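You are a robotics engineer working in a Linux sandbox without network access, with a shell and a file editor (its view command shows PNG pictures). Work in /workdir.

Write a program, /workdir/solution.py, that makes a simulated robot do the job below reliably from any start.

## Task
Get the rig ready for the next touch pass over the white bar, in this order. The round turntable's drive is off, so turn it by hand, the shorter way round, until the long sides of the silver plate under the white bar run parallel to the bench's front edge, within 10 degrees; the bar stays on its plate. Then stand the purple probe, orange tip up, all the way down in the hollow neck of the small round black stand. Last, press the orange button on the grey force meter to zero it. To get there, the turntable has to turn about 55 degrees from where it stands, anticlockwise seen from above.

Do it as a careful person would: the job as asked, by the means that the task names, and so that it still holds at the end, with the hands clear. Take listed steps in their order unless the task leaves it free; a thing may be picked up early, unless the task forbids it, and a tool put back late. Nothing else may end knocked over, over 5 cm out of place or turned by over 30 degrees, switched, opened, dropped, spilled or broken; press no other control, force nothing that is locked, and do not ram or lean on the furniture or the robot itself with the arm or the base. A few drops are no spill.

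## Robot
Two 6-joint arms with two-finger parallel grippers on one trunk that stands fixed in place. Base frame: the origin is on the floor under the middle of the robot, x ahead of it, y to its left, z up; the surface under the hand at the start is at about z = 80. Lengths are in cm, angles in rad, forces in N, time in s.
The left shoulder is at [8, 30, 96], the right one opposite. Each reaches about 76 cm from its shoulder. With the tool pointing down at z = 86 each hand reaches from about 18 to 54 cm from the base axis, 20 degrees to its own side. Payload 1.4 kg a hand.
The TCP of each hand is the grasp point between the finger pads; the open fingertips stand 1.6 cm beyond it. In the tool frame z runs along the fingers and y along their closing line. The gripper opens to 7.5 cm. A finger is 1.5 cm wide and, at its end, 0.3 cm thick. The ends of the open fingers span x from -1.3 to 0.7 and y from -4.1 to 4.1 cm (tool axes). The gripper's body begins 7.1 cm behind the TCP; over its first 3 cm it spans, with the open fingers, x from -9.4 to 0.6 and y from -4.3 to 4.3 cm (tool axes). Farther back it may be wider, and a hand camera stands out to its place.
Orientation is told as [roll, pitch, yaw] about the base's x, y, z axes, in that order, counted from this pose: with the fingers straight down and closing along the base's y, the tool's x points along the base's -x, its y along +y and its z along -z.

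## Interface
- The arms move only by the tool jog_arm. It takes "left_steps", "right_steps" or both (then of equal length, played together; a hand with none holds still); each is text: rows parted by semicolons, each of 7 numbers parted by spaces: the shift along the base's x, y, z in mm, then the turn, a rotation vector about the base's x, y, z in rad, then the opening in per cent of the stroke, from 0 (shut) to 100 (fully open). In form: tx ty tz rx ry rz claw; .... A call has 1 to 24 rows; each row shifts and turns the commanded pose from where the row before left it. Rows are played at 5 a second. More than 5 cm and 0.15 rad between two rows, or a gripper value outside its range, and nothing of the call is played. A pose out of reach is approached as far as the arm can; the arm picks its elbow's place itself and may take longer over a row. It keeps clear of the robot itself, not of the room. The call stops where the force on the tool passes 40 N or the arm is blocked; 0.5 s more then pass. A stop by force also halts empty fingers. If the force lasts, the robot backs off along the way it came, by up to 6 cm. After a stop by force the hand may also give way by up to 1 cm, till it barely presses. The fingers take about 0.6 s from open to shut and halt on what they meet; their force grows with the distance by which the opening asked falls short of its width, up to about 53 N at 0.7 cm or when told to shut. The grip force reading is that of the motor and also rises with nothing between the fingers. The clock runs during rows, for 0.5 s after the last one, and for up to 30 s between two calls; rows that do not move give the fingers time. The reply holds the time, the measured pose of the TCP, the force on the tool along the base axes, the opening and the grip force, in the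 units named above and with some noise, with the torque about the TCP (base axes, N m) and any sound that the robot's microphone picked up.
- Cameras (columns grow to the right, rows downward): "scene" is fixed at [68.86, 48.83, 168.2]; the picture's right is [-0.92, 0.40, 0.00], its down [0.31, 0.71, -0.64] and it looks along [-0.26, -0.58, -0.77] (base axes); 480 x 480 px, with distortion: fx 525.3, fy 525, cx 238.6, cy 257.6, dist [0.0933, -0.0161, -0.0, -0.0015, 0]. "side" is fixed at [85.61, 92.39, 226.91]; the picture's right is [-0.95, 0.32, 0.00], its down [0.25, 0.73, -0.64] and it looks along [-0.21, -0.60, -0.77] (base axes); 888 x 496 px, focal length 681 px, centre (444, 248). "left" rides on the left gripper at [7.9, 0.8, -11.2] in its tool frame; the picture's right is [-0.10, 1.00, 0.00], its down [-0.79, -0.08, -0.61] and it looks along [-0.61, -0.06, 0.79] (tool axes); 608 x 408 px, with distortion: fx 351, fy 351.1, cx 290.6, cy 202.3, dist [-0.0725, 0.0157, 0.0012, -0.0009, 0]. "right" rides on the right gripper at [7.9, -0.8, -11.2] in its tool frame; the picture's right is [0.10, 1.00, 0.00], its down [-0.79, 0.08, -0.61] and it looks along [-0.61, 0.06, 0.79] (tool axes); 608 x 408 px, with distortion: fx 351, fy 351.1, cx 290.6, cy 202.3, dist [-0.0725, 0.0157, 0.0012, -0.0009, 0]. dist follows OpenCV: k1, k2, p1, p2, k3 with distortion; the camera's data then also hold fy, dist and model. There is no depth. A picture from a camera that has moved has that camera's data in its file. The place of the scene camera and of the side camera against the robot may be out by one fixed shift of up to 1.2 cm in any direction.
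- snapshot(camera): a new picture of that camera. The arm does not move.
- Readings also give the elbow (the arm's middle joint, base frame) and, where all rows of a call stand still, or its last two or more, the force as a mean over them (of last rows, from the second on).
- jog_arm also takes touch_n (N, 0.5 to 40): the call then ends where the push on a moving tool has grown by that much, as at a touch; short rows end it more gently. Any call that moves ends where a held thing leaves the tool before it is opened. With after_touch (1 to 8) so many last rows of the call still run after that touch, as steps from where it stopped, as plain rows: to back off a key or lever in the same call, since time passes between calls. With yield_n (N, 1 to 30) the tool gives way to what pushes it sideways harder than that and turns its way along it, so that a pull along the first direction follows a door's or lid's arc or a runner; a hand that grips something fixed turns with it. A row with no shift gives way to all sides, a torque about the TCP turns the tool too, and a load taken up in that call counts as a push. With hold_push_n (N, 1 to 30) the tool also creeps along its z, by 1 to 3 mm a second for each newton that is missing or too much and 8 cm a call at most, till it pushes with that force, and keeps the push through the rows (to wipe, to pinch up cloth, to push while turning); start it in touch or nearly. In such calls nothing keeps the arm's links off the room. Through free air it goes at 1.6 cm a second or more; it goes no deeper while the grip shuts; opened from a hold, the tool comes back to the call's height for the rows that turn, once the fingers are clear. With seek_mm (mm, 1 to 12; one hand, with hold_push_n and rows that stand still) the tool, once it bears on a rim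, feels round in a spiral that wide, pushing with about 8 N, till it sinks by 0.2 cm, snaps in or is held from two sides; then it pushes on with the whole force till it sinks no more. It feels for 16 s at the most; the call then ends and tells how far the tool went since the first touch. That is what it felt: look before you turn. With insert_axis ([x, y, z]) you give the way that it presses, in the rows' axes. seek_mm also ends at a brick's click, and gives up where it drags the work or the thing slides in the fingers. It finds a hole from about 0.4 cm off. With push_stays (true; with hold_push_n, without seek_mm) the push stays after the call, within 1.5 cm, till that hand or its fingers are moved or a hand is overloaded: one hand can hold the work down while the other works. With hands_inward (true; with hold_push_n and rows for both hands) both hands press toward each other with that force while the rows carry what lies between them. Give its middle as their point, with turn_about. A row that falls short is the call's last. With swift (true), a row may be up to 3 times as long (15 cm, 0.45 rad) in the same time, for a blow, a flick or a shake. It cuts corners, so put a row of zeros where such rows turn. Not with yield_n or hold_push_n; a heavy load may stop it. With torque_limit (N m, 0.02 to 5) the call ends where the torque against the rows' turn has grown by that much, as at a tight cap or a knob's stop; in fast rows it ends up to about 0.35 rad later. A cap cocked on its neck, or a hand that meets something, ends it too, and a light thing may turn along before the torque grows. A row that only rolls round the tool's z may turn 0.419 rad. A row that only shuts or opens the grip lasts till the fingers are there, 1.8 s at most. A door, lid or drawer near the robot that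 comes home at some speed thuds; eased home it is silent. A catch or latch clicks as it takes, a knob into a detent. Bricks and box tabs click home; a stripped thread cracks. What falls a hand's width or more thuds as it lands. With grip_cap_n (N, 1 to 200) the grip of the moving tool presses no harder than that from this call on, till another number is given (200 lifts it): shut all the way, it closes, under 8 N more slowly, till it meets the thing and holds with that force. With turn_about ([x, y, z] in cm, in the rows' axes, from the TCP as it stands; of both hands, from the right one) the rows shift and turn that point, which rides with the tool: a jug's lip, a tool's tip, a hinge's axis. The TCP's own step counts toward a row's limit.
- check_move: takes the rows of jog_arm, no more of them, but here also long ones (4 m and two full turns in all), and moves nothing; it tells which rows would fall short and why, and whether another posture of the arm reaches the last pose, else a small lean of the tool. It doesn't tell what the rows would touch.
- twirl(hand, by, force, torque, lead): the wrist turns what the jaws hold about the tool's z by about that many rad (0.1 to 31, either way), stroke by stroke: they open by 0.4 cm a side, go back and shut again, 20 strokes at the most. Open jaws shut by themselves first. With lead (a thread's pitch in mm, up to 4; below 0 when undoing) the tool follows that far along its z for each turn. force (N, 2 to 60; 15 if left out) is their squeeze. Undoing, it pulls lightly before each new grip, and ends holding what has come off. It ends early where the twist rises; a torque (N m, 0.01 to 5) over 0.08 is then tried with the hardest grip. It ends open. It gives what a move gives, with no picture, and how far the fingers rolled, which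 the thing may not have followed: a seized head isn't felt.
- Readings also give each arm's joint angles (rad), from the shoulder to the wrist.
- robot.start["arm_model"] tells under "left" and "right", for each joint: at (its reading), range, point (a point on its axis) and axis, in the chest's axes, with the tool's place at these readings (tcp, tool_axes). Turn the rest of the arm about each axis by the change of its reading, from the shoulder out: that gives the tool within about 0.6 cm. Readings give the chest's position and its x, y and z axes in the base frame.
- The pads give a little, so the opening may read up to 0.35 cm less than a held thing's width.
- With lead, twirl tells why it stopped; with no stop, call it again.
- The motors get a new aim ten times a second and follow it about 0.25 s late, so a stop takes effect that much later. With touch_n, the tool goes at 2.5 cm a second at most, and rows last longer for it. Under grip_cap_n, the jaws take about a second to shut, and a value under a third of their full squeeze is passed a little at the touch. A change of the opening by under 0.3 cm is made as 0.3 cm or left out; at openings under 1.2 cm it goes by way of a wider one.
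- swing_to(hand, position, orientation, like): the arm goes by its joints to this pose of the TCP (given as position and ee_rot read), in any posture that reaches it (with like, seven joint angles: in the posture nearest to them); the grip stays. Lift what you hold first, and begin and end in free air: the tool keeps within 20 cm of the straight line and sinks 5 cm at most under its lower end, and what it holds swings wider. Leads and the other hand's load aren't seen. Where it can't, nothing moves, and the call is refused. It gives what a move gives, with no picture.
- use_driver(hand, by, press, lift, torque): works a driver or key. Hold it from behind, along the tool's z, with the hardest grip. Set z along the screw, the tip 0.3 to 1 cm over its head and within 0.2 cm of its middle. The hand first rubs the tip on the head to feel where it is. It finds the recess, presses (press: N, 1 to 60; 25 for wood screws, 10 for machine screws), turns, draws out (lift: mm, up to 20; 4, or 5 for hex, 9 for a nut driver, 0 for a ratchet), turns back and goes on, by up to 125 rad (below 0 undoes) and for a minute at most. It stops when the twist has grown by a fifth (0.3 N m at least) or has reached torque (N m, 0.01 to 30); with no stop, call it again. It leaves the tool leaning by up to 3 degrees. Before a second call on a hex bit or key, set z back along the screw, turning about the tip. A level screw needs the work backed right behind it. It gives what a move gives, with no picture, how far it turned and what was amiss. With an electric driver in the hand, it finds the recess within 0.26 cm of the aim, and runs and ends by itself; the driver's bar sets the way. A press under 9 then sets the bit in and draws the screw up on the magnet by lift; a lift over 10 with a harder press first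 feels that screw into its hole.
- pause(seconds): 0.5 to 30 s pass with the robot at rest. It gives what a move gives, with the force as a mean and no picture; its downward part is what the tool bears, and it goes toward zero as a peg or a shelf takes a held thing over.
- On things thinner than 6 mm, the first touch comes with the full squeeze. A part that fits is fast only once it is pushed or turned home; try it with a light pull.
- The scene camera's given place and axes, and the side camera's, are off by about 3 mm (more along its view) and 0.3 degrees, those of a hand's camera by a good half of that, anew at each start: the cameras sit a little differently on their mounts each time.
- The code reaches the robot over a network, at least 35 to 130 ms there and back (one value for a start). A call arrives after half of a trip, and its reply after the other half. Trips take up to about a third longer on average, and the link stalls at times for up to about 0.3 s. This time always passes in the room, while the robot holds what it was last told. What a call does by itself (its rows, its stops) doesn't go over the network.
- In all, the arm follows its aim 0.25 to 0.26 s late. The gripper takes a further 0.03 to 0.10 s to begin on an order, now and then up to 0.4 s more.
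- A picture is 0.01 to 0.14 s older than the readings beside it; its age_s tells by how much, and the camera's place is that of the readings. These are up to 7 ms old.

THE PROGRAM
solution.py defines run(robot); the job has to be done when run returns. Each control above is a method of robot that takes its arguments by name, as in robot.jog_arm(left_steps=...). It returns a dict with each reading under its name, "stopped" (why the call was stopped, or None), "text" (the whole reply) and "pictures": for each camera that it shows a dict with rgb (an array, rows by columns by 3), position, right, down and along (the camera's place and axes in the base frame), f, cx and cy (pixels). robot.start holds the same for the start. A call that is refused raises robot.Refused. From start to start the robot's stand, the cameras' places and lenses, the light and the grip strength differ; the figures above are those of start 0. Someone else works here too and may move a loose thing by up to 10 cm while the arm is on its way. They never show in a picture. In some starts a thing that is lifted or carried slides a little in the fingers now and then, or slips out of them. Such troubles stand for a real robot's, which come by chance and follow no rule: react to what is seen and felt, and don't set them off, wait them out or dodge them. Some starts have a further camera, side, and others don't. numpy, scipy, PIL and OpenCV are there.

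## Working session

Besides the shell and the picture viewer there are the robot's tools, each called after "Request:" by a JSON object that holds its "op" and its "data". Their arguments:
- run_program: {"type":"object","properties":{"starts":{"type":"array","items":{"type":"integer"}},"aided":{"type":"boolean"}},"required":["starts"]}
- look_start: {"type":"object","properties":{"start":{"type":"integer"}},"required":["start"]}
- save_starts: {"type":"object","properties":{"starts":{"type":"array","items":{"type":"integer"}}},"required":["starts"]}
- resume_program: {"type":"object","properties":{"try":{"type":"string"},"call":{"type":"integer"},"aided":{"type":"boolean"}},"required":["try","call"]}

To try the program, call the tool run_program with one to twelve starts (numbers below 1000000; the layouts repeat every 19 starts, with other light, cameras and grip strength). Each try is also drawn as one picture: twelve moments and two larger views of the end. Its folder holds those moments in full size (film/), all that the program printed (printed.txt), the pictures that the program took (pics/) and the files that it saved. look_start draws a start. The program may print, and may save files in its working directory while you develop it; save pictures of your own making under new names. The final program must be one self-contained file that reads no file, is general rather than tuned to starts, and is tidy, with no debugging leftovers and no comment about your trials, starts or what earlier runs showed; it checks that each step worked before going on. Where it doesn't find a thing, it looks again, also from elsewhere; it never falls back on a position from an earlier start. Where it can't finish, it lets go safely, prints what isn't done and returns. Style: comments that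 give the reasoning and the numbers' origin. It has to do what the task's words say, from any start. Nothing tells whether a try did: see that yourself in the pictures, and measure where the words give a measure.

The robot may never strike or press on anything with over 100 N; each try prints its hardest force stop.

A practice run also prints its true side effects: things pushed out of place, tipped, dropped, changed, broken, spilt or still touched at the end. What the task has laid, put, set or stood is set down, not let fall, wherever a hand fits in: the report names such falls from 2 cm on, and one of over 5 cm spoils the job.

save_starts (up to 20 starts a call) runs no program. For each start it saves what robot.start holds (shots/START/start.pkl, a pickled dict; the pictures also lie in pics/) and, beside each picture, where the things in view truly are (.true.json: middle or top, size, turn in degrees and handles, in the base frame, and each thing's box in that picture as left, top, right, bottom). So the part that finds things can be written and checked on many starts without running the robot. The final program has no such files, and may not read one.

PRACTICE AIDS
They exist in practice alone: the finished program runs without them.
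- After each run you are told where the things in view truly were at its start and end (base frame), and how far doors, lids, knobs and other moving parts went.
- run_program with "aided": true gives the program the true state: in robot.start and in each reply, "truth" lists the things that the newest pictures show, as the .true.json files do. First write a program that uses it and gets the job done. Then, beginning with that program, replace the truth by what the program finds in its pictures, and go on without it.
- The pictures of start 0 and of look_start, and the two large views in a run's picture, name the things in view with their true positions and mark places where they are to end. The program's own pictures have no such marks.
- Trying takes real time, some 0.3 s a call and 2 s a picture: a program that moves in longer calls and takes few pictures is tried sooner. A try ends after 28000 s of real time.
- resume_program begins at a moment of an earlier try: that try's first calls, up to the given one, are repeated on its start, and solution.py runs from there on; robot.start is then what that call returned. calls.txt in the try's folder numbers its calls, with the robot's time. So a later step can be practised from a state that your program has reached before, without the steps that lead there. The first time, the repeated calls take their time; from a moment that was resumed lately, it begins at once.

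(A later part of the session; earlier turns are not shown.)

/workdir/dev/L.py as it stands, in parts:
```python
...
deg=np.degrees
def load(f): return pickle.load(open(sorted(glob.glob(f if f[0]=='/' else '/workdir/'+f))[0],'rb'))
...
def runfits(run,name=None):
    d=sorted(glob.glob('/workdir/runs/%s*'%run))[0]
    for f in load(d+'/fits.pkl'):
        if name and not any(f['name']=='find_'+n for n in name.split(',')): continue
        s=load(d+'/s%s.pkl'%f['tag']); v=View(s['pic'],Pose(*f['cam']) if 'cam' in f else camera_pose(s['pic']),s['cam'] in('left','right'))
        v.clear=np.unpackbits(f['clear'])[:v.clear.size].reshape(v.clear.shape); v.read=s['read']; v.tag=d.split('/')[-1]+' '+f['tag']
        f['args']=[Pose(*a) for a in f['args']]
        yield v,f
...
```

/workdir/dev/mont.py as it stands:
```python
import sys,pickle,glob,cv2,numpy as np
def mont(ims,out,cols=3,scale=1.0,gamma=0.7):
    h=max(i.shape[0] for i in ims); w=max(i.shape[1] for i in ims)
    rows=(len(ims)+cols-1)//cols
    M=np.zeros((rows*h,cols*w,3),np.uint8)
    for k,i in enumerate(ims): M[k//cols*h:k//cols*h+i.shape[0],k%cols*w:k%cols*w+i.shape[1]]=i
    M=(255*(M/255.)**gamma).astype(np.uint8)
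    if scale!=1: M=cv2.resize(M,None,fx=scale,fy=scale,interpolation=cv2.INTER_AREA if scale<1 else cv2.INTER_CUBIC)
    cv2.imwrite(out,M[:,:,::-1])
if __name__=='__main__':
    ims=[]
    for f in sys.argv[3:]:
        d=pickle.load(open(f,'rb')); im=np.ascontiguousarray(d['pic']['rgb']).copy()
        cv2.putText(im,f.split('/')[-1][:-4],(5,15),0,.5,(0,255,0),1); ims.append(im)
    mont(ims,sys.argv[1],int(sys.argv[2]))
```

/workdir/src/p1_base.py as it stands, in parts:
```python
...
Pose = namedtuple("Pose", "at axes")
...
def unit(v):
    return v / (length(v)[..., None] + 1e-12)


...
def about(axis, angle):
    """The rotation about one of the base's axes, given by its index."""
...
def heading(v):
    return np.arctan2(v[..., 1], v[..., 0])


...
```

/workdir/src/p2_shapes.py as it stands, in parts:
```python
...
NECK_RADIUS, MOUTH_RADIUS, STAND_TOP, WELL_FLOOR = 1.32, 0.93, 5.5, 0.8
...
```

```bash
cd /workdir/dev; cat > u9.py <<'E'
from L import *
def truth(read):
    t={x['name']:x for x in read['truth']}
    if not all(k in t for k in ('touch probe','rubber tip','probe stand')): return None
    c=np.array(t['touch probe']['centre']); d=unit(np.array(t['rubber tip']['centre'])-c)
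    return c-6.4*d,d,np.array(t['probe stand']['centre'])
for run in sys.argv[1].split(','):
  rows=[]
  for v,f in runfits(run,'held_probe,mouth'):
    if not f['best']: continue
    if f['name']=='find_held_probe': pr=Pose(*f['best'][1]); hand=f['args'][0]; continue
    st=Pose(*f['best'][1]); T=truth(v.read)
    if T is None: continue
    b=heading(hand.axes[:,2]); F=about(2,b)
    est=(pr.at-st.at-STAND_TOP*st.axes[:,2])@F; tr=(T[0]-np.r_[T[2][:2],85.5])@F; prior=(pr.at-f['args'][0].at-STAND_TOP*Z)@F
    rows.append(np.r_[deg(b),est-tr,prior-tr,deg((pr.axes[:,2]-T[1])@F)[:2],tr[2]])
  rows=np.array(rows); key=np.round(rows[:,0]/25)*10+(rows[:,-1]>2)
  for k in np.unique(key): r=rows[key==k]; print(run,len(r),'bearing %.0f'%r[:,0].mean(),'h %.1f'%r[:,-1].mean(),'est-true',r[:,1:4].mean(0),'sd',r[:,1:4].std(0),'prior-true',r[:,4:7].mean(0),'tilt',r[:,7:9].mean(0))
E
python u9.py 017_start0,017_start3,017_start9; sed -n '/^ 52 /,/^ 71 /p' ../runs/017_start9/log.txt | cut -c1-170
```

```text
017_start0 2 bearing -40 h 1.0 est-true [-0.03  0.06  0.11] sd [0.04 0.   0.08] prior-true [-0.04  0.05  0.09] tilt [0.44 0.05]
017_start0 2 bearing -40 h 3.1 est-true [-0.07  0.    0.03] sd [0.04 0.03 0.1 ] prior-true [ 0.27 -0.01 -0.03] tilt [0.69 0.2 ]
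017_start0 1 bearing 90 h 0.8 est-true [-0.29  0.12  0.37] sd [0. 0. 0.] prior-true [-0.31  0.15  0.31] tilt [0.29 0.02]
017_start0 1 bearing 89 h 2.9 est-true [-0.21  0.06  0.31] sd [0. 0. 0.] prior-true [0.1  0.03 0.15] tilt [-0.14  0.36]
017_start3 7 bearing 100 h 0.6 est-true [-0.13  0.08  0.37] sd [0.24 0.08 0.09] prior-true [-0.15  0.09  0.34] tilt [-0.41  0.28]
017_start3 7 bearing 100 h 2.5 est-true [-0.16  0.03  0.35] sd [0.25 0.07 0.07] prior-true [-0.02 -0.11  0.32] tilt [-0.4   0.55]
017_start9 29 bearing 30 h 1.0 est-true [-0.14  0.03  0.22] sd [0.07 0.07 0.06] prior-true [-0.18  0.03  0.17] tilt [-0.04 -0.29]
017_start9 29 bearing 30 h 2.8 est-true [-0.16  0.04  0.18] sd [0.06 0.07 0.09] prior-true [0.23 0.09 0.14] tilt [ 0.12 -0.33]
 52 t80 l insert.settle        n6  d[ 5.84 -4.11 -1.1 ] -> [43.9  -0.85 96.39] w1.5 butt [44.6 -0.5 88.3] tilt 1 dir 90 st [45.0, 0.0]
 53 t81 l insert.settle        n1  d[ 0.26  0.21 -0.08] -> [44.26 -0.8  96.45] w1.5 butt [45.  -0.4 88.3] tilt 1 dir 90 st [45.0, 0.0]
    find_held_probe 054_left: [-6.03 -0.05  4.62] z[ 0.82  0.01 -0.57] x-0.0 [52/61] 0.0s
    find_mouth 054_left: [44.84 -0.22 80.3 ] z[-0.  0.  1.] x-0.2 [71/89 34/123] 0.2s
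 55 t82 l insert.settle        n2  d[ 0.12  0.36 -1.9 ] -> [44.37 -0.57 94.77] w1.5 butt [45.1 -0.2 86.7] tilt 1 dir 90 st [45.0, 0.0]
 56 t83 l insert.settle        n1  d[ 0.12  0.14 -0.19] -> [44.47 -0.44 94.5 ] w1.5 butt [45.2  0.  86.4] tilt 1 dir 90 st [45.0, 0.0]
    find_held_probe 057_left: [-6.03 -0.07  4.61] z[ 0.82  0.01 -0.57] x-0.0 [51/61] 0.0s
    find_mouth 057_left: [44.83 -0.22 80.27] z[-0. -0.  1.] x-0.2 [72/91 26/97] 0.1s
 58 t84 l insert.lower         n1  d[-0.07  0.01 -0.3 ] -> [44.47 -0.42 94.24] w1.5 butt [45.2  0.  86.2] tilt 1 dir 90 st [45.0, 0.0]
 59 t85 l insert.lower         n1  d[ 0.03 -0.01 -0.3 ] -> [44.48 -0.48 93.97] w1.5 butt [45.4 -0.1 85.9] tilt 1 dir 135 st [45.0, 0.0]
 60 t86 l insert.lower         n1  d[ 0.02  0.05 -0.3 ] -> [44.48 -0.47 93.71] w1.5 butt [45.4 -0.2 85.7] tilt 1 dir 117 st [45.0, 0.0]
 61 t87 l insert.lower         n1  d[ 0.02  0.04 -0.3 ] -> [44.62 -0.46 93.57] w1.5 butt [45.5 -0.2 85.5] tilt 1 dir 117 st [45.0, 0.0]
 62 t88 l insert.lower         n1  d[-0.12  0.03 -0.08] -> [44.58 -0.48 93.57] w1.5 butt [45.6 -0.1 85.5] tilt 1 dir 153 st [45.0, 0.0]
 63 t89 l insert.lower         n1  d[-0.08  0.04 -0.3 ] -> [44.52 -0.51 93.55] w1.5 butt [45.4 -0.1 85.5] tilt 2 dir 135 st [45.0, 0.0]
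 64 t90 l insert.lower         n1  d[-0.03  0.08 -0.3 ] -> [44.48 -0.51 93.51] w1.5 butt [45.6  -0.1  85.51] tilt 2 dir 162 st [45.0, 0.0]
 65 t90 l insert.lower         n1  d[ 0.02  0.08 -0.3 ] -> [44.45 -0.54 93.5 ] w1.5 butt [45.6   0.   85.51] tilt 2 dir 180 st [45.0, 0.0]
 66 t91 l rise.relax           n2  d[ 0.16 -0.34  1.06] -> [44.52 -0.33 93.54] w1.5 butt [45.5  0.2 85.5] tilt 2 dir 180 st [45.0, 0.0]
 67 t92 l insert.rise          n3  d[0.  0.  3.8] -> [44.58 -0.19 95.96] w1.5 butt [45.3  0.6 87.8] tilt 2 dir -90 st [45.0, 0.0]
 68 t94 l insert.rise          n2  d[0.   0.   1.38] -> [44.63 -0.22 97.35] w1.5 butt [45.5  0.5 89.2] tilt 2 dir -117 st [45.0, 0.0]
    find_held_probe 069_left: [-5.99 -0.05  4.68] z[ 0.82  0.01 -0.57] x-0.0 [55/61] 0.0s
 70 t96 l approach_stand.travel n6  d[-6.75  2.96 -0.08] -> [38.06  2.64 97.92] w1.5 butt [38.9  3.1 89.8] tilt 1 dir 90 st [45.0, 0.0]
    find_held_probe 071_left: [-5.95 -0.04  4.7 ] z[ 0.82  0.   -0.57] x-0.0 [56/61] 0.0s
    find_stand 071_left: [44.49 -0.37 80.53] z[ 0. -0.  1.] x0.0 [90/122 90/122] 3.4s
    learn l off [ 0.9 -0.4 -0.1] -> [44.51 -0.43 80.59]
 72 t101 l insert.settle        n6  d[ 6.05 -3.23 -1.31] -> [43.86 -0.47 97.3 ] w1.5 butt [44.7 -0.2 89.2] tilt 2 dir 117 st [45.0, 0.0]
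 73 t102 l insert.settle        n1  d[ 0.27 -0.19 -0.65] -> [44.16 -0.72 96.51] w1.5 butt [44.9 -0.3 88.4] tilt 0 dir 90 st [45.0, 0.0]
    find_held_probe 074_left: [-6.03 -0.06  4.62] z[ 0.82  0.01 -0.57] x-0.0 [52/61] 0.0s
    find_mouth 074_left: [44.86 -0.29 80.46] z[-0.  0.  1.] x0.0 [70/90 31/59] 0.2s
 75 t103 l insert.settle        n2  d[ 0.3   0.23 -1.79] -> [44.54 -0.61 95.19] w1.5 butt [45.3 -0.2 87.1] tilt 1 dir 90 st [45.0, 0.0]
 76 t104 l insert.settle        n1  d[-0.02  0.11 -0.44] -> [44.55 -0.5  94.69] w1.5 butt [45.3 -0.1 86.6] tilt 1 dir 90 st [45.0, 0.0]
    find_held_probe 077_left: [-6.02 -0.06  4.63] z[ 0.82  0.01 -0.57] x-0.0 [50/61] 0.0s
    find_mouth 077_left: [44.88 -0.31 80.39] z[-0.01  0.    1.  ] x0.0 [72/91 30/100] 0.1s
 78 t105 l insert.lower         n1  d[-0.08 -0.01 -0.3 ] -> [44.47 -0.42 94.44] w1.5 butt [45.2  0.  86.3] tilt 1 dir 90 st [45.0, 0.0]
 79 t106 l insert.lower         n1  d[ 0.06 -0.1  -0.08] -> [44.41 -0.47 94.02] w1.5 butt [45.2  0.2 85.9] tilt 0 dir 0 st [45.0, 0.0]
 80 t106 l insert.lower         n1  d[ 0.12 -0.06 -0.07] -> [44.47 -0.41 93.89] w1.5 butt [45.3  0.  85.8] tilt 0 dir 90 st [45.0, 0.0]
 81 t107 l insert.lower         n1  d[ 0.06 -0.12 -0.08] -> [44.53 -0.59 93.83] w1.5 butt [45.2  0.  85.7] tilt 0 dir 0 st [45.0, 0.0]
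 82 t108 l insert.lower         n1  d[ 0.    0.06 -0.3 ] -> [44.59 -0.62 93.66] w1.5 butt [45.4 -0.2 85.6] tilt 0 dir 90 st [45.0, 0.0]
 83 t109 l insert.lower         n1  d[-0.06  0.1  -0.08] -> [44.57 -0.63 93.62] w1.5 butt [45.4  0.  85.5] tilt 0 dir 0 st [45.1, 0.0]
 84 t110 l insert.lower         n1  d[-0.04  0.11 -0.07] -> [44.55 -0.65 93.62] w1.5 butt [45.4  0.  85.5] tilt 0 dir 0 st [45.1, 0.0]
 85 t110 l insert.lower         n1  d[-0.02  0.13 -0.07] -> [44.61 -0.57 93.61] w1.5 butt [45.4  0.  85.5] tilt 1 dir 0 st [45.1, 0.0]
 86 t111 l insert.lower         n1  d[-0.08  0.05 -0.3 ] -> [44.57 -0.6  93.58] w1.5 butt [45.5  0.  85.5] tilt 1 dir 180 st [45.1, 0.0]
 87 t112 l insert.lower         n1  d[-0.04  0.08 -0.3 ] -> [44.5  -0.55 93.54] w1.5 butt [45.4  0.  85.5] tilt 2 dir 180 st [45.1, 0.0]
 88 t113 l insert.lower         n1  d[ 0.03  0.03 -0.3 ] -> [44.49 -0.56 93.51] w1.5 butt [45.5  0.  85.5] tilt 2 dir 180 st [45.1, 0.0]
 89 t114 l rise.relax           n2  d[ 0.16 -0.52  1.11] -> [44.46 -0.71 93.63] w1.5 butt [45.2 -0.1 85.5] tilt 0 dir 0 st [45.1, 0.0]
 90 t115 l insert.rise          n3  d[0.   0.   3.84] -> [44.52 -0.73 96.12] w1.5 butt [45.  -0.1 88. ] tilt 2 dir -27 st [45.1, 0.0]
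 91 t116 l insert.rise          n2  d[0.   0.   1.34] -> [44.56 -0.75 97.52] w1.5 butt [45.2 -0.1 89.4] tilt 2 dir -45 st [45.1, 0.0]
    find_held_probe 092_left: [-6.01 -0.03  4.64] z[ 0.82  0.   -0.57] x-0.0 [56/61] 0.0s
 93 t118 l approach_stand.travel n6  d[-6.62  3.37 -0.13] -> [38.11  2.74 97.92] w1.5 butt [39.   3.3 89.8] tilt 1 dir 90 st [45.1, 0.0]
    find_held_probe 094_left: [-5.95 -0.05  4.71] z[ 0.82  0.01 -0.57] x-0.0 [53/61] 0.0s
    find_stand 094_left: [44.58 -0.48 80.52] z[-0.  0.  1.] x0.0 [101/132 101/132] 3.7s
    learn l off [ 1.1 -0.3 -0. ] -> [44.59 -0.42 80.5 ]
 95 t124 l insert.settle        n6  d[ 6.   -3.39 -1.28] -> [43.74 -0.59 97.15] w1.5 butt [44.6 -0.3 89.1] tilt 2 dir 117 st [45.1, 0.0]
 96 t125 l insert.settle        n1  d[ 0.48 -0.06 -0.58] -> [44.2  -0.73 96.45] w1.5 butt [44.9 -0.3 88.4] tilt 1 dir 90 st [45.1, 0.0]
    find_held_probe 097_left: [-5.99 -0.04  4.66] z[ 0.82  0.   -0.57] x-0.0 [46/61] 0.1s
    find_mouth 097_left: [44.91 -0.22 80.43] z[-0.  0.  1.] x-0.1 [67/86 27/96] 0.3s
 98 t126 l insert.settle        n2  d[ 0.27  0.28 -1.78] -> [44.62 -0.69 95.04] w1.5 butt [45.3 -0.4 87. ] tilt 1 dir 90 st [45.1, 0.0]
 99 t127 l insert.settle        n1  d[-0.07  0.26 -0.33] -> [44.54 -0.44 94.46] w1.5 butt [45.3  0.  86.3] tilt 1 dir 90 st [45.1, 0.0]
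    find_held_probe 100_left: [-6.   -0.06  4.64] z[ 0.82  0.01 -0.57] x-0.0 [52/61] 0.0s
    find_mouth 100_left: [44.92 -0.21 80.33] z[-0.01  0.    1.  ] x-0.1 [69/87 25/58] 0.2s
101 t128 l insert.lower         n1  d[-0.06  0.01 -0.3 ] -> [44.55 -0.44 94.29] w1.5 butt [45.3  0.  86.2] tilt 1 dir 90 st [45.1, 0.0]
102 t129 l insert.lower         n1  d[ 0.02  0.01 -0.3 ] -> [44.52 -0.44 94.17] w1.5 butt [45.3  0.  86.1] tilt 1 dir 90 st [45.1, 0.0]
103 t130 l insert.lower         n1  d[ 0.05  0.01 -0.3 ] -> [44.57 -0.37 93.82] w1.5 butt [45.3  0.1 85.7] tilt 1 dir 90 st [45.1, 0.0]
104 t130 l insert.lower         n1  d[ 0.   -0.06 -0.3 ] -> [44.56 -0.4  93.62] w1.5 butt [45.3  0.1 85.5] tilt 1 dir 90 st [45.1, 0.0]
105 t131 l insert.lower         n1  d[ 0.01 -0.03 -0.3 ] -> [44.6  -0.43 93.59] w1.5 butt [45.5 -0.1 85.5] tilt 1 dir 117 st [45.1, 0.0]
106 t132 l insert.lower         n1  d[-0.02  0.   -0.3 ] -> [44.62 -0.44 93.56] w1.5 butt [45.5  0.  85.5] tilt 1 dir 135 st [45.1, 0.0]
107 t133 l insert.lower         n1  d[-0.04  0.01 -0.3 ] -> [44.65 -0.45 93.56] w1.5 butt [45.4  0.  85.5] tilt 1 dir 90 st [45.1, 0.0]
108 t134 l insert.lower         n1  d[-0.07  0.03 -0.3 ] -> [44.63 -0.51 93.53] w1.5 butt [45.5  0.  85.5] tilt 1 dir 135 st [45.1, 0.0]
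109 t134 l rise.relax           n2  d[ 0.19 -0.12  1.11] -> [44.56 -0.41 93.58] w1.5 butt [45.3  0.  85.5] tilt 1 dir 90 st [45.1, 0.0]
110 t136 l insert.rise          n3  d[0.   0.   3.82] -> [44.62 -0.21 95.87] w1.5 butt [45.2  0.4 87.7] tilt 2 dir -45 st [45.1, 0.0]
111 t137 l insert.rise          n2  d[0.   0.   1.53] -> [44.7  -0.25 97.36] w1.5 butt [45.4  0.5 89.2] tilt 2 dir -90 st [45.1, 0.0]
    find_held_probe 112_left: [-6.   -0.03  4.66] z[ 0.82  0.   -0.57] x-0.0 [54/61] 0.0s
113 t139 l approach_stand.travel n6  d[-6.69  3.   -0.02] -> [38.26  2.53 98.05] w1.5 butt [39.1  3.1 90. ] tilt 1 dir 90 st [45.1, 0.0]
    find_held_probe 114_left: [-5.97 -0.04  4.7 ] z[ 0.82  0.   -0.57] x-0.0 [56/61] 0.0s
    find_stand 114_left: [44.49 -0.39 80.67] z[ 0.01 -0.    1.  ] x0.0 [91/117 90/117] 3.4s
    learn l off [ 0.8 -0.2 -0.2] -> [44.54 -0.51 80.79]
115 t144 l insert.settle        n6  d[ 5.89 -3.23 -1.26] -> [43.66 -0.5  97.42] w1.5 butt [44.4 -0.2 89.3] tilt 2 dir 90 st [45.1, 0.0]
116 t145 l insert.settle        n1  d[ 0.5  -0.25 -0.56] -> [44.18 -0.88 96.79] w1.5 butt [44.8 -0.3 88.6] tilt 1 dir 0 st [45.1, 0.0]
    find_held_probe 117_left: [-5.99 -0.03  4.68] z[ 0.82  0.   -0.57] x-0.0 [48/61 45/61] 0.7s
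    find_mouth 117_left: [44.94 -0.31 80.65] z[-0.01 -0.    1.  ] x0.1 [70/88 29/60] 0.2s
118 t147 l insert.settle        n2  d[ 0.29  0.33 -1.87] -> [44.57 -0.67 95.28] w1.5 butt [45.4 -0.2 87.1] tilt 1 dir 90 st [45.1, 0.0]
119 t148 l insert.settle        n1  d[-0.01  0.14 -0.35] -> [44.61 -0.65 94.94] w1.5 butt [45.4 -0.2 86.8] tilt 1 dir 90 st [45.1, 0.0]
    find_held_probe 120_left: [-5.99 -0.05  4.65] z[ 0.82  0.01 -0.57] x-0.0 [48/61] 0.0s
    find_mouth 120_left: [44.95 -0.35 80.54] z[-0.01  0.    1.  ] x0.1 [67/90 27/100] 0.2s
121 t149 l insert.lower         n1  d[-0.11  0.09 -0.08] -> [44.54 -0.5  94.61] w1.5 butt [45.3  0.  86.4] tilt 1 dir 90 st [45.1, 0.0]
122 t150 l insert.lower         n1  d[ 0.05 -0.07 -0.3 ] -> [44.52 -0.53 94.54] w1.5 butt [45.3  0.  86.4] tilt 1 dir 90 st [45.1, 0.0]
123 t150 l insert.lower         n1  d[ 0.07 -0.04 -0.3 ] -> [44.6  -0.57 94.16] w1.5 butt [45.4  0.1 86. ] tilt 1 dir 0 st [45.1, 0.0]
124 t151 l insert.lower         n1  d[-0.01  0.   -0.3 ] -> [44.61 -0.55 94.  ] w1.5 butt [45.4  0.1 85.8] tilt 1 dir 0 st [45.1, 0.0]
125 t152 l insert.lower         n1  d[-0.02 -0.02 -0.3 ] -> [44.62 -0.59 93.71] w1.5 butt [45.4 -0.1 85.6] tilt 1 dir 90 st [45.1, 0.0]
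126 t153 l insert.lower         n1  d[-0.03  0.02 -0.3 ] -> [44.63 -0.59 93.66] w1.5 butt [45.4 -0.1 85.5] tilt 1 dir 90 st [45.1, 0.0]
127 t154 l insert.lower         n1  d[-0.04  0.02 -0.3 ] -> [44.55 -0.72 93.68] w1.5 butt [45.6 -0.1 85.5] tilt 1 dir 135 st [45.1, 0.0]
128 t154 l insert.lower         n1  d[ 0.04  0.15 -0.07] -> [44.61 -0.62 93.64] w1.5 butt [45.5  0.  85.5] tilt 1 dir 180 st [45.1, 0.0]
129 t155 l insert.lower         n1  d[-0.02  0.06 -0.3 ] -> [44.64 -0.59 93.61] w1.5 butt [45.8   0.   85.51] tilt 2 dir 180 st [45.1, 0.0]
130 t156 l insert.lower         n1  d[-0.05  0.03 -0.3 ] -> [44.61 -0.59 93.57] w1.5 butt [45.8   0.   85.51] tilt 2 dir 180 st [45.1, 0.0]
131 t157 l rise.relax           n2  d[ 0.09 -0.3   1.13] -> [44.55 -0.54 93.62] w1.5 butt [45.5  0.1 85.5] tilt 1 dir 180 st [45.1, 0.0]
132 t159 l insert.rise          n4  d[0.   0.   3.98] -> [44.49 -0.44 95.9 ] w1.5 butt [45.    0.4  87.71] tilt 2 dir -45 st [45.1, 0.0]
133 t160 l insert.rise          n2  d[0.  0.  1.7] -> [44.53 -0.48 97.73] w1.5 butt [45.2  0.4 89.5] tilt 2 dir -63 st [45.1, 0.0]
134 t164 l lay_down.travel      n16 d[-0.04 15.56 -5.42] -> [44.45 15.03 92.83] w1.5 butt [49.06 11.04 87.84] tilt 57 dir 134 st [45.1, 0.0]
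135 t167 l lay_down.travel      n15 d[-3.9   6.37 -4.  ] -> [40.28 21.36 89.02] w1.5 butt [47.9 21.6 87.9] tilt 89 dir -178 st [45.1, 0.0]
136 t169 l lay_down.settle      n4  d[ 0.1  -0.04 -4.8 ] -> [40.58 21.11 84.73] w1.5 butt [48.3 21.4 83.9] tilt 91 dir -178 st [45.1, 0.0]
137 t170 l lay_down.settle      n1  d[-0.2   0.21 -0.52] -> [40.33 21.32 84.06] w1.5 butt [48.  21.4 83.1] tilt 90 dir -179 st [45.1, 0.0]
138 t170 l lay_down.lower       n1  d[ 0.05  0.   -0.5 ] -> [40.42 21.32 83.59] w1.5 butt [48.1 21.4 82.6] tilt 90 dir -179 st [45.1, 0.0]
139 t171 l lay_down.lower       n1  d[-0.04  0.   -0.5 ] -> [40.39 21.36 83.1 ] w1.5 butt [48.1 21.5 82.1] tilt 90 dir -179 st [45.1, 0.0]
140 t172 l lay_down.lower       n1  d[-0.01 -0.04 -0.5 ] -> [40.37 21.37 82.63] w1.5 butt [48.1 21.5 81.7] tilt 90 dir -179 st [45.1, 0.0]
141 t173 l lay_down.lower       n1  d[ 0.01 -0.05 -0.5 ] -> [40.37 21.29 82.22] w1.5 butt [48.1 21.5 81.3] tilt 90 dir -179 st [45.1, 0.0]
142 t174 l lay_down.lower       n1  d[ 0.01  0.03 -0.5 ] -> [40.5  21.3  81.81] w1.5 butt [48.2 21.3 80.8] tilt 90 dir 180 st [45.1, 0.0]
143 t174 l lay_down.lower       n1  d[-0.12  0.02 -0.5 ] -> [40.49 21.27 81.77] w1.5 butt [48.2 21.4 80.8] tilt 90 dir -179 st [45.1, 0.0]
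144 t175 l lay_down.lower       n1  d[-0.11  0.05 -0.5 ] -> [40.51 21.31 81.71] w1.5 butt [48.2 21.3 80.8] tilt 90 dir 180 st [45.1, 0.0]
145 t176 l lay_down.relax       n1  d[ 0.12 -0.03  0.45] -> [40.51 21.29 81.74] w1.5 butt [48.2 21.3 80.8] tilt 90 dir 180 st [45.1, 0.0]
146 t178 l lay_down.grip        n4  d[0. 0. 0.] -> [40.53 21.19 81.82] w4.0 butt [48.2 21.4 80.8] tilt 90 dir 180 st [45.1, 0.0]
147 t179 l rise.relax           n1  d[ 0.12 -0.03  0.45] -> [40.53 21.23 81.79] w4.0 butt [48.2 21.4 80.8] tilt 90 dir 180 st [45.1, 0.0]
148 t181 l lay_down.rise        n6  d[0.   0.   8.03] -> [40.22 21.38 88.78] w4.0 butt [48.2 21.4 80.8] tilt 90 dir 180 st [45.1, 0.0]
    find_stand 149_scene: [44.67  0.19 80.13] z[0. 0. 1.] x-0.0 [65/72 31/72] 2.6s
    find_lying_probe 149_scene: [47.51 21.97 80.82] z[-1.   -0.02 -0.  ] x179.2 [47/61] 0.0s
150 t186 l pick_up.travel       n6  d[-8.48  0.3   0.09] -> [32.24 21.45 89.67] w4.0 butt [48.2 21.4 80.8] tilt 90 dir 180 st [45.1, 0.0]
< truncated lines 123-946 >
...2  4.69] z[ 0.82  0.   -0.57] x-0.0 [51/61] 0.0s
866 t980 l approach_stand.travel n6  d[-6.61  3.1  -0.06] -> [38.58  2.83 97.93] w1.5 butt [39.6  3.6 89.8] tilt 1 dir 90 st [45.7, 0.3]
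    find_held_probe 867_left: [-5.95 -0.03  4.73] z[ 0.82  0.   -0.57] x-0.0 [54/61] 0.0s
    find_stand 867_left: [45.16 -0.4  80.42] z[-0. -0.  1.] x-0.0 [98/132 98/132] 2.4s
    learn l off [ 0.5 -0.5  0.7] -> [45.11 -0.37 80.37]
868 t984 l insert.settle        n6  d[ 6.04 -3.44 -1.44] -> [44.43 -0.44 97.13] w1.5 butt [45.4  -0.1  89.01] tilt 2 dir 108 st [45.7, 0.3]
869 t985 l insert.settle        n1  d[ 0.28 -0.17 -0.67] -> [44.65 -0.64 96.22] w1.5 butt [45.5  0.  88.1] tilt 1 dir 90 st [45.7, 0.3]
    find_held_probe 870_left: [-6.01 -0.06  4.64] z[ 0.82  0.01 -0.57] x-0.0 [52/61] 0.0s
    find_mouth 870_left: [45.42 -0.09 80.36] z[-0.  0.  1.] x-0.0 [65/83 27/99] 0.2s
871 t987 l insert.settle        n2  d[ 0.32  0.34 -1.6 ] -> [45.05 -0.54 95.15] w1.5 butt [45.9  0.1 87. ] tilt 1 dir 90 st [45.7, 0.3]
872 t988 l insert.settle        n1  d[ 0.02  0.22 -0.5 ] -> [45.1  -0.36 94.61] w1.5 butt [46.   0.3 86.5] tilt 1 dir 90 st [45.7, 0.3]
    find_held_probe 873_left: [-6.02 -0.07  4.62] z[ 0.82  0.01 -0.57] x-0.0 [48/61] 0.0s
    find_mouth 873_left: [45.42 -0.1  80.33] z[-0. -0.  1.] x-0.0 [66/90 31/60] 0.2s
874 t989 l insert.lower         n1  d[-0.12  0.02 -0.08] -> [45.05 -0.32 94.51] w1.5 butt [45.9  0.2 86.4] tilt 1 dir 90 st [45.7, 0.3]
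875 t990 l insert.lower         n1  d[ 0.03  0.   -0.3 ] -> [45.09 -0.32 94.22] w1.5 butt [46.1  0.2 86.1] tilt 1 dir 117 st [45.7, 0.3]
876 t990 l insert.lower         n1  d[-0.01  0.   -0.3 ] -> [45.06 -0.27 93.92] w1.5 butt [45.9  0.4 85.8] tilt 1 dir 90 st [45.7, 0.3]
877 t991 l insert.lower         n1  d[ 0.02 -0.05 -0.3 ] -> [45.05 -0.33 93.65] w1.5 butt [46.1  0.3 85.5] tilt 1 dir 135 st [45.7, 0.3]
878 t992 l insert.lower         n1  d[ 0.03  0.01 -0.3 ] -> [45.05 -0.35 93.63] w1.5 butt [46.   0.3 85.5] tilt 1 dir 90 st [45.7, 0.3]
879 t993 l insert.lower         n1  d[ 0.03  0.03 -0.3 ] -> [45.12 -0.39 93.61] w1.5 butt [46.   0.3 85.5] tilt 1 dir 90 st [45.7, 0.3]
880 t994 l insert.lower         n1  d[-0.04  0.07 -0.3 ] -> [45.12 -0.4  93.56] w1.5 butt [46.3  0.3 85.5] tilt 1 dir 153 st [45.8, 0.3]
881 t994 l insert.lower         n1  d[-0.04  0.08 -0.3 ] -> [45.11 -0.4  93.55] w1.5 butt [46.2  0.2 85.5] tilt 2 dir 153 st [45.9, 0.4]
882 t995 l rise.relax           n2  d[ 0.08 -0.28  1.11] -> [44.99 -0.35 93.54] w1.5 butt [46.   0.4 85.4] tilt 1 dir 180 st [45.9, 0.4]
883 t997 l insert.rise          n4  d[0.   0.   3.86] -> [45.14 -0.19 95.92] w1.5 butt [45.8  0.6 87.7] tilt 2 dir -45 st [45.9, 0.4]
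884 t998 l insert.rise          n2  d[0.   0.   1.48] -> [45.09 -0.27 97.5 ] w1.5 butt [45.8  0.6 89.4] tilt 2 dir -45 st [45.9, 0.4]
885 t1002 l lay_down.travel      n16 d[-0.4  15.47 -5.33] -> [44.61 15.14 92.79] w1.5 butt [49.46 11.44 87.74] tilt 58 dir 136 st [45.9, 0.4]
886 t1006 l lay_down.travel      n15 d[-4.15  6.17 -4.  ] -> [40.11 21.32 88.81] w1.5 butt [47.78 21.89 87.5 ] tilt 88 dir -176 st [45.9, 0.4]
887 t1007 l lay_down.settle      n4  d[ 0.27  0.02 -4.6 ] -> [40.69 21.28 84.78] w1.5 butt [48.39 21.6  83.7 ] tilt 90 dir -177 st [45.9, 0.4]
888 t1008 l lay_down.settle      n1  d[-0.31  0.06 -0.58] -> [40.41 21.38 84.17] w1.5 butt [48.1 21.6 83. ] tilt 89 dir -178 st [45.9, 0.4]
889 t1009 l lay_down.lower       n1  d[-0.03 -0.04 -0.5 ] -> [40.29 21.35 83.68] w1.5 butt [47.99 21.8  82.5 ] tilt 89 dir -177 st [45.9, 0.4]
890 t1009 l lay_down.lower       n1  d[ 0.09 -0.01 -0.5 ] -> [40.39 21.35 83.14] w1.5 butt [48.1 21.6 82. ] tilt 89 dir -178 st [45.9, 0.4]
891 t1010 l lay_down.lower       n1  d[-0.01 -0.01 -0.5 ] -> [40.38 21.34 82.77] w1.5 butt [48.1 21.6 81.6] tilt 89 dir -178 st [45.9, 0.4]
892 t1011 l lay_down.lower       n1  d[ 0.  -0.  -0.5] -> [40.36 21.3  82.24] w1.5 butt [48.09 21.6  80.9 ] tilt 89 dir -178 st [45.9, 0.4]
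893 t1012 l lay_down.lower       n1  d[ 0.02  0.04 -0.5 ] -> [40.61 21.26 81.9 ] w1.5 butt [48.39 21.7  80.7 ] tilt 90 dir -177 st [45.9, 0.4]
894 t1013 l lay_down.lower       n1  d[-0.23  0.08 -0.5 ] -> [40.66 21.27 81.85] w1.5 butt [48.4 21.5 80.8] tilt 90 dir -178 st [45.9, 0.4]
895 t1013 l lay_down.lower       n1  d[-0.28  0.07 -0.5 ] -> [40.64 21.3  81.82] w1.5 butt [48.4 21.5 80.8] tilt 90 dir -178 st [45.9, 0.4]
896 t1014 l lay_down.relax       n1  d[ 0.27 -0.05  0.46] -> [40.64 21.31 81.86] w1.5 butt [48.4 21.5 80.8] tilt 90 dir -178 st [45.9, 0.4]
897 t1016 l lay_down.grip        n4  d[0. 0. 0.] -> [40.67 21.03 81.95] w4.0 butt [48.4 21.5 80.8] tilt 90 dir -178 st [45.9, 0.4]
898 t1017 l rise.relax           n1  d[ 0.27 -0.05  0.46] -> [40.66 21.07 81.91] w4.0 butt [48.4 21.5 80.8] tilt 90 dir -178 st [45.9, 0.4]
899 t1019 l lay_down.rise        n6  d[0.   0.   8.04] -> [40.29 21.46 88.97] w4.0 butt [48.4 21.5 80.8] tilt 90 dir -178 st [45.9, 0.4]
    find_stand 900_scene: [45.44  0.51 80.12] z[0. 0. 1.] x-0.0 [62/72 35/72] 2.5s
    find_lying_probe 900_scene: [47.7  21.94 80.73] z[-1.   -0.03 -0.  ] x-179.4 [47/61] 0.0s
901 t1024 l pick_up.travel       n6  d[-8.34 -0.01 -0.19] -> [32.47 21.28 89.5 ] w4.0 butt [48.4 21.5 80.8] tilt 90 dir -178 st [45.9, 0.4]
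902 t1025 l pick_up.grip         n4  d[0. 0. 0.] -> [32.47 21.27 89.49] w4.0 butt [48.4 21.5 80.8] tilt 90 dir -178 st [45.9, 0.4]
    find_lying_probe 903_left: [48.31 20.96 81.52] z[-1.   -0.    0.01] x14.6 [61/61 61/61] 0.2s
    learn l off [ 0.3 -0.4  0.7] -> [48.34 20.93 81.67]
904 t1027 l pick_up.settle       n6  d[ 5.58 -0.34 -4.66] -> [37.47 21.21 84.71] w4.0 butt [48.4 21.5 80.8] tilt 90 dir -178 st [45.9, 0.4]
905 t1028 l pick_up.settle       n1  d[ 0.58 -0.34  0.17] -> [38.33 20.84 85.02] w4.0 butt [48.4 21.5 80.8] tilt 90 dir -178 st [45.9, 0.4]
    find_lying_probe 906_left: [48.33 21.12 81.59] z[-1.   -0.01 -0.  ] x132.9 [60/61 60/61] 0.3s
    learn l off [ 0.4 -0.4  0.7] -> [48.32 21.14 81.52]
907 t1030 l pick_up.settle       n3  d[ 2.28  0.25 -1.06] -> [40.38 21.13 83.87] w4.0 butt [48.4 21.5 80.8] tilt 90 dir -178 st [45.9, 0.4]
908 t1030 l pick_up.lower        n1  d[ 0.26 -0.03 -0.5 ] -> [40.52 21.1  83.22] w4.0 butt [48.4 21.5 80.8] tilt 90 dir -178 st [45.9, 0.4]
909 t1031 l pick_up.lower        n1  d[ 0.12  0.   -0.5 ] -> [40.8  21.   82.94] w4.0 butt [48.4 21.5 80.8] tilt 90 dir -178 st [45.9, 0.4]
910 t1032 l pick_up.lower        n1  d[-0.16  0.1  -0.5 ] -> [41.09 20.97 82.76] w4.0 butt [48.4 21.5 80.8] tilt 90 dir -178 st [45.9, 0.4]
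911 t1033 l pick_up.relax        n1  d[ 0.31 -0.12  0.27] -> [41.04 20.98 82.73] w4.0 butt [48.4 21.5 80.8] tilt 90 dir -178 st [45.9, 0.4]
912 t1034 l pick_up.grip         n4  d[0. 0. 0.] -> [41.08 20.99 82.75] w1.4 butt [48.4 21.3 80.8] tilt 90 dir -178 st [45.9, 0.4]
913 t1035 l rise.relax           n1  d[ 0.31 -0.12  0.27] -> [41.18 20.92 82.82] w1.4 butt [48.5 21.1 80.7] tilt 90 dir -179 st [45.9, 0.4]
914 t1037 l pick_up.rise         n4  d[0.   0.   3.93] -> [40.93 20.98 85.98] w1.4 butt [48.19 21.4  83.7 ] tilt 88 dir -178 st [45.9, 0.4]
    find_held_probe 915_left: [-5.2  -0.1   5.19] z[ 0.82  0.01 -0.57] x-0.0 [56/61 56/61] 0.6s
916 t1039 l approach_stand.travel n3  d[ 0.78 -0.25  3.45] -> [41.69 20.74 89.39] w1.4 butt [49.09 20.9  87.79] tilt 93 dir -179 st [45.9, 0.4]
917 t1043 l approach_stand.travel n15 d[-1.47 -5.25  3.39] -> [40.59 15.4  93.34] w1.4 butt [45.55 12.25 88.54] tilt 64 dir 134 st [45.9, 0.4]
918 t1046 l approach_stand.travel n15 d[ -2.67 -12.2    7.7 ] -> [ 38.09   3.28 101.  ] w1.4 butt [39.9   3.72 93.25] tilt 7 dir 97 st [45.9, 0.4]
919 t1048 l approach_stand.travel n3  d[ 0.13 -0.25 -3.63] -> [38.27  2.95 97.76] w1.4 butt [39.8   4.1  90.01] tilt 3 dir 45 st [45.9, 0.4]
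    find_held_probe 920_left: [-5.16 -0.08  5.22] z[ 0.82  0.01 -0.57] x0.0 [56/61] 0.0s
    find_stand 920_left: [45.32 -0.32 80.34] z[-0.01 -0.    1.  ] x-0.0 [118/154 118/154] 3.1s
    learn l off [ 0.5 -0.8  0.8] -> [45.19 -0.23 80.19]
921 t1053 l insert.settle        n6  d[ 5.65 -3.93 -1.73] -> [43.78 -0.97 95.63] w1.4 butt [45.4  0.2 88. ] tilt 1 dir 0 st [45.9, 0.4]
922 t1054 l insert.settle        n1  d[0.26 0.08 0.28] -> [43.95 -0.94 95.73] w1.4 butt [45.6  0.2 88. ] tilt 0 dir 0 st [45.9, 0.4]
    find_held_probe 923_left: [-5.25 -0.08  5.11] z[ 0.83  0.01 -0.56] x-0.0 [58/61] 0.0s
    find_mouth 923_left: [45.49 -0.03 80.22] z[ 0. -0.  1.] x-0.0 [59/77 22/96] 0.1s
924 t1055 l insert.settle        n2  d[ 0.36  0.27 -1.62] -> [44.36 -0.78 94.6 ] w1.4 butt [46.   0.2 87. ] tilt 1 dir 90 st [45.9, 0.4]
925 t1056 l insert.settle        n1  d[ 0.03  0.12 -0.46] -> [44.43 -0.79 94.15] w1.4 butt [46.1  0.2 86.5] tilt 1 dir 90 st [45.9, 0.4]
    find_held_probe 926_left: [-5.24 -0.1   5.13] z[ 0.82  0.01 -0.57] x-0.0 [54/61] 0.0s
    find_mouth 926_left: [45.46 -0.06 80.2 ] z[0. 0. 1.] x-0.0 [65/84 27/99] 0.1s
927 t1057 l insert.lower         n1  d[-0.16  0.09 -0.08] -> [44.31 -0.61 93.74] w1.4 butt [46.   0.6 86.1] tilt 0 dir 0 st [45.9, 0.4]
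928 t1058 l insert.lower         n1  d[ 0.05 -0.09 -0.08] -> [44.33 -0.59 93.71] w1.4 butt [46.   0.6 86.1] tilt 0 dir 0 st [45.9, 0.4]
929 t1058 l insert.lower         n1  d[ 0.03 -0.11 -0.08] -> [44.34 -0.65 93.49] w1.4 butt [46.   0.5 85.8] tilt 0 dir 0 st [45.9, 0.4]
930 t1059 l insert.lower         n1  d[ 0.02 -0.05 -0.3 ] -> [44.37 -0.67 93.4 ] w1.4 butt [45.9  0.5 85.7] tilt 0 dir 0 st [45.9, 0.4]
931 t1060 l insert.lower         n1  d[-0.01 -0.03 -0.3 ] -> [44.38 -0.71 92.95] w1.4 butt [45.9  0.5 85.3] tilt 1 dir 0 st [45.9, 0.4]
932 t1061 l insert.lower         n1  d[-0.02  0.01 -0.3 ] -> [44.43 -0.76 92.84] w1.4 butt [46.1  0.4 85.2] tilt 0 dir 0 st [45.9, 0.4]
933 t1062 l insert.lower         n1  d[-0.07  0.06 -0.3 ] -> [44.32 -0.83 92.65] w1.4 butt [46.1  0.4 85. ] tilt 0 dir 0 st [45.9, 0.4]
934 t1062 l insert.lower         n1  d[ 0.04  0.13 -0.07] -> [44.34 -0.72 92.44] w1.4 butt [46.1  0.3 84.8] tilt 0 dir 90 st [45.9, 0.4]
935 t1063 l insert.lower         n1  d[ 0.02  0.02 -0.3 ] -> [44.39 -0.69 92.26] w1.4 butt [46.1  0.5 84.6] tilt 0 dir 0 st [45.9, 0.4]
936 t1064 l insert.lower         n1  d[-0.03 -0.01 -0.3 ] -> [44.38 -0.7  92.  ] w1.4 butt [46.1  0.3 84.4] tilt 0 dir 90 st [45.9, 0.4]
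937 t1065 l insert.lower         n1  d[-0.02  0.   -0.7 ] -> [44.39 -0.73 91.29] w1.4 butt [46.1  0.3 83.7] tilt 0 dir 90 st [45.9, 0.4]
938 t1066 l insert.lower         n1  d[-0.03  0.03 -0.7 ] -> [44.39 -0.72 90.66] w1.4 butt [46.1  0.3 83. ] tilt 0 dir 90 st [45.9, 0.4]
939 t1066 l insert.lower         n1  d[-0.03  0.02 -0.7 ] -> [44.35 -0.73 89.95] w1.4 butt [45.9  0.5 82.3] tilt 0 dir 0 st [45.9, 0.4]
940 t1067 l insert.lower         n1  d[ 0.01  0.03 -0.7 ] -> [44.35 -0.71 89.31] w1.4 butt [46.1  0.5 81.7] tilt 1 dir 0 st [45.9, 0.4]
941 t1068 l insert.lower         n1  d[ 0.01  0.01 -0.7 ] -> [44.33 -0.69 88.57] w1.4 butt [46.   0.4 81. ] tilt 1 dir 90 st [45.9, 0.4]
942 t1069 l insert.lower         n1  d[ 0.03 -0.01 -0.7 ] -> [44.37 -0.71 88.42] w1.4 butt [46.1  0.5 80.8] tilt 1 dir 0 st [45.9, 0.4]
943 t1070 l insert.lower         n1  d[-0.01  0.01 -0.7 ] -> [44.47 -0.7  88.36] w1.4 butt [46.2  0.5 80.8] tilt 1 dir 0 st [46.0, 0.4]
944 t1070 l insert.relax         n1  d[ 0.08 -0.01  0.83] -> [44.48 -0.73 88.42] w1.4 butt [46.2  0.5 80.8] tilt 0 dir 0 st [46.0, 0.4]
945 t1072 l insert.grip          n4  d[0. 0. 0.] -> [44.61 -0.65 88.39] w4.5 butt [46.2  0.4 80.8] tilt 0 dir 0 st [46.0, 0.4]
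946 t1074 l stand_probe.insert   n5  d[-4.75 -2.8   1.47] -> [39.87 -3.04 89.7 ] w4.5 butt [46.2  0.4 80.8] tilt 0 dir 0 st [46.0, 0.4]
947 t1075 l rise.relax           n1  d[ 0.04 -0.    0.36] -> [39.91 -3.15 89.95] w4.5 butt [46.2  0.4 80.8] tilt 0 dir 0 st [46.0, 0.4]
948 t1076 l insert.rise          n3  d[0.   0.   2.75] -> [39.89 -2.95 91.36] w4.5 butt [46.2  0.4 80.8] tilt 0 dir 0 st [46.0, 0.4]
949 t1077 l insert.rise          n2  d[0.   0.   1.34] -> [39.91 -3.04 92.84] w4.5 butt [46.2  0.4 80.8] tilt 0 dir 0 st [46.0, 0.4]
    find_seated_probe 950_left: [45.57 -0.15 81.41] z[-0.01 -0.02  1.  ] x-0.0 [50/52] stand [45.38 -0.22 80.33] 158/201 0.2s
    find_button 951_scene: [ 62.13 -21.47  85.45] z[-0. -0.  1.] x-0.0 [30/30] 0.0s
952 t1079 l travel.park          n6  d[-0.12  0.25  8.51] -> [ 39.85  -2.99 101.61] w4.5 butt [46.2  0.4 80.8] tilt 0 dir 0 st [46.0, 0.4]
953 t1083 l travel.park          n17 d[ 4.2  30.43  0.67] -> [ 44.12  27.23 102.8 ] w4.5 butt [46.2  0.4 80.8] tilt 0 dir 0
954 t1087 l travel.park          n16 d[-10.95  15.2    1.45] -> [ 33.09  42.49 104.5 ] w4.5
955 t1089 l travel.park          n5  d[ 0.89  0.41 -5.69] -> [33.75 42.8  99.08] w4.5
956 t1092 r zero_meter.travel    n13 d[19.77 20.18 -3.66] -> [ 53.46 -22.99  94.31] w7.5
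957 t1094 r zero_meter.grip      n4  d[0. 0. 0.] -> [ 53.58 -22.98  94.41] w0.0
    find_button_near 958_right: [ 62.43 -21.39  86.83] z[-0.11 -0.02  0.99] x-0.1 [30/30] 0.0s
    learn r off [ 6.1 -0.2 -0.1] -> [ 61.75 -21.91  84.38]
    find_button_near 958_right: [ 61.89 -21.88  84.28] z[-0.04 -0.01  1.  ] x-0.0 [30/30] 0.0s
    learn r off [ 8.2 -0.3 -0.2] -> [ 61.58 -22.06  83.45]
    find_button_near 958_right: [ 61.62 -22.06  83.41] z[-0.01 -0.    1.  ] x-0.0 [30/30] 0.0s
    learn r off [ 9.  -0.3 -0.2] -> [ 61.51 -22.12  83.12]
959 t1096 r zero_meter.settle    n5  d[ 4.52  0.94 -4.44] -> [ 58.82 -22.49  87.78] w0.0
960 t1097 r zero_meter.settle    n1  d[-0.27 -0.08 -0.65] -> [ 58.54 -22.56  86.95] w0.0
    find_button_near 961_right: [ 62.12 -21.82  83.18] z[ 0.03 -0.    1.  ] x0.0 [26/26] 0.0s
    learn r off [ 7.5 -0.5 -0.3] -> [ 62.19 -21.73  83.73]
962 t1098 r zero_meter.settle    n3  d[ 3.32  0.71 -0.47] -> [ 61.69 -21.74  86.89] w0.0
963 t1099 r zero_meter.lower     n1  d[ 0.12 -0.05 -0.5 ] -> [ 61.73 -21.74  86.22] w0.0
964 t1100 r zero_meter.lower     n1  d[ 0.09 -0.06 -0.5 ] -> [ 61.92 -21.76  86.11] w0.0
965 t1101 r zero_meter.lower     n1  d[-0.11 -0.03 -0.5 ] -> [ 62.01 -21.8   85.87] w0.0
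966 t1102 r zero_meter.lower     n1  d[-0.2   0.01 -0.5 ] -> [ 62.02 -21.79  85.44] w0.0 BTN 0.40 HEARD click
967 t1102 r zero_meter.lower     n1  d[-0.21 -0.   -0.5 ] -> [ 62.01 -21.82  85.34] w0.0 BTN 0.40
968 t1103 r zero_meter.lower     n1  d[-0.2   0.03 -0.5 ] -> [ 62.01 -21.76  85.28] w0.0 BTN 0.40
969 t1104 r zero_meter.lower     n1  d[-0.2  -0.03 -0.5 ] -> [ 62.   -21.74  85.21] w0.0 BTN 0.40
970 t1105 r zero_meter.lower     n1  d[-0.19 -0.05 -0.5 ] -> [ 61.97 -21.79  85.18] w0.0 BTN 0.40
971 t1106 r zero_meter.lower     n1  d[-0.16 -0.   -0.5 ] -> [ 61.96 -21.79  85.11] w0.0 BTN 0.40
972 t1107 r rise.relax           n3  d[0.91 0.05 2.18] -> [ 61.99 -21.86  85.56] w0.0 butt [46.2  0.4 80.8] tilt 0 dir 0 st [46.0, 0.4] BTN 0.18
973 t1108 r zero_meter.rise      n5  d[0.   0.   6.56] -> [ 61.39 -21.91  89.54] w0.0
974 t1110 r zero_meter.rise      n3  d[0.   0.   2.58] -> [ 61.43 -21.88  92.29] w0.0
975 t1114 r run.park             n17 d[-27.35 -23.04   4.74] -> [ 34.45 -42.88  98.99] w0.0
```

```bash
cd /workdir
head -c 1500 runs/017_start2/calls.txt; ls runs/017_start2 runs/017_start2/film; cd dev; python - <<'E'
from L import *
s=load('runs/017_start2/s003_left.pkl'); r=s['read']; print(r['left_position'],r['left_ee_rot'],r['left_joint angles'])
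E
```

```text
1 9.0 s jog_arm
2 12.8 s jog_arm
3 12.9 s snapshot
4 17.6 s jog_arm
5 21.0 s jog_arm
6 24.2 s jog_arm
runs/017_start2:
calls.txt
film
film.png
fits.pkl
log.txt
pics
printed.txt
s000_left.pkl
s000_right.pkl
s000_scene.pkl
s003_left.pkl
solution.py

runs/017_start2/film:
00_0s.png
01_0s.png
02_9s.png
03_9s.png
04_9s.png
05_18s.png
06_18s.png
07_24s.png
08_24s.png
09_24s.png
10_24s.png
11_24s.png
[64.21, 9.83, 102.15] [0.0, -0.888, -0.339] [0.333, 0.829, 0.0, 0.705, 0.719, 1.567, -0.003]
```

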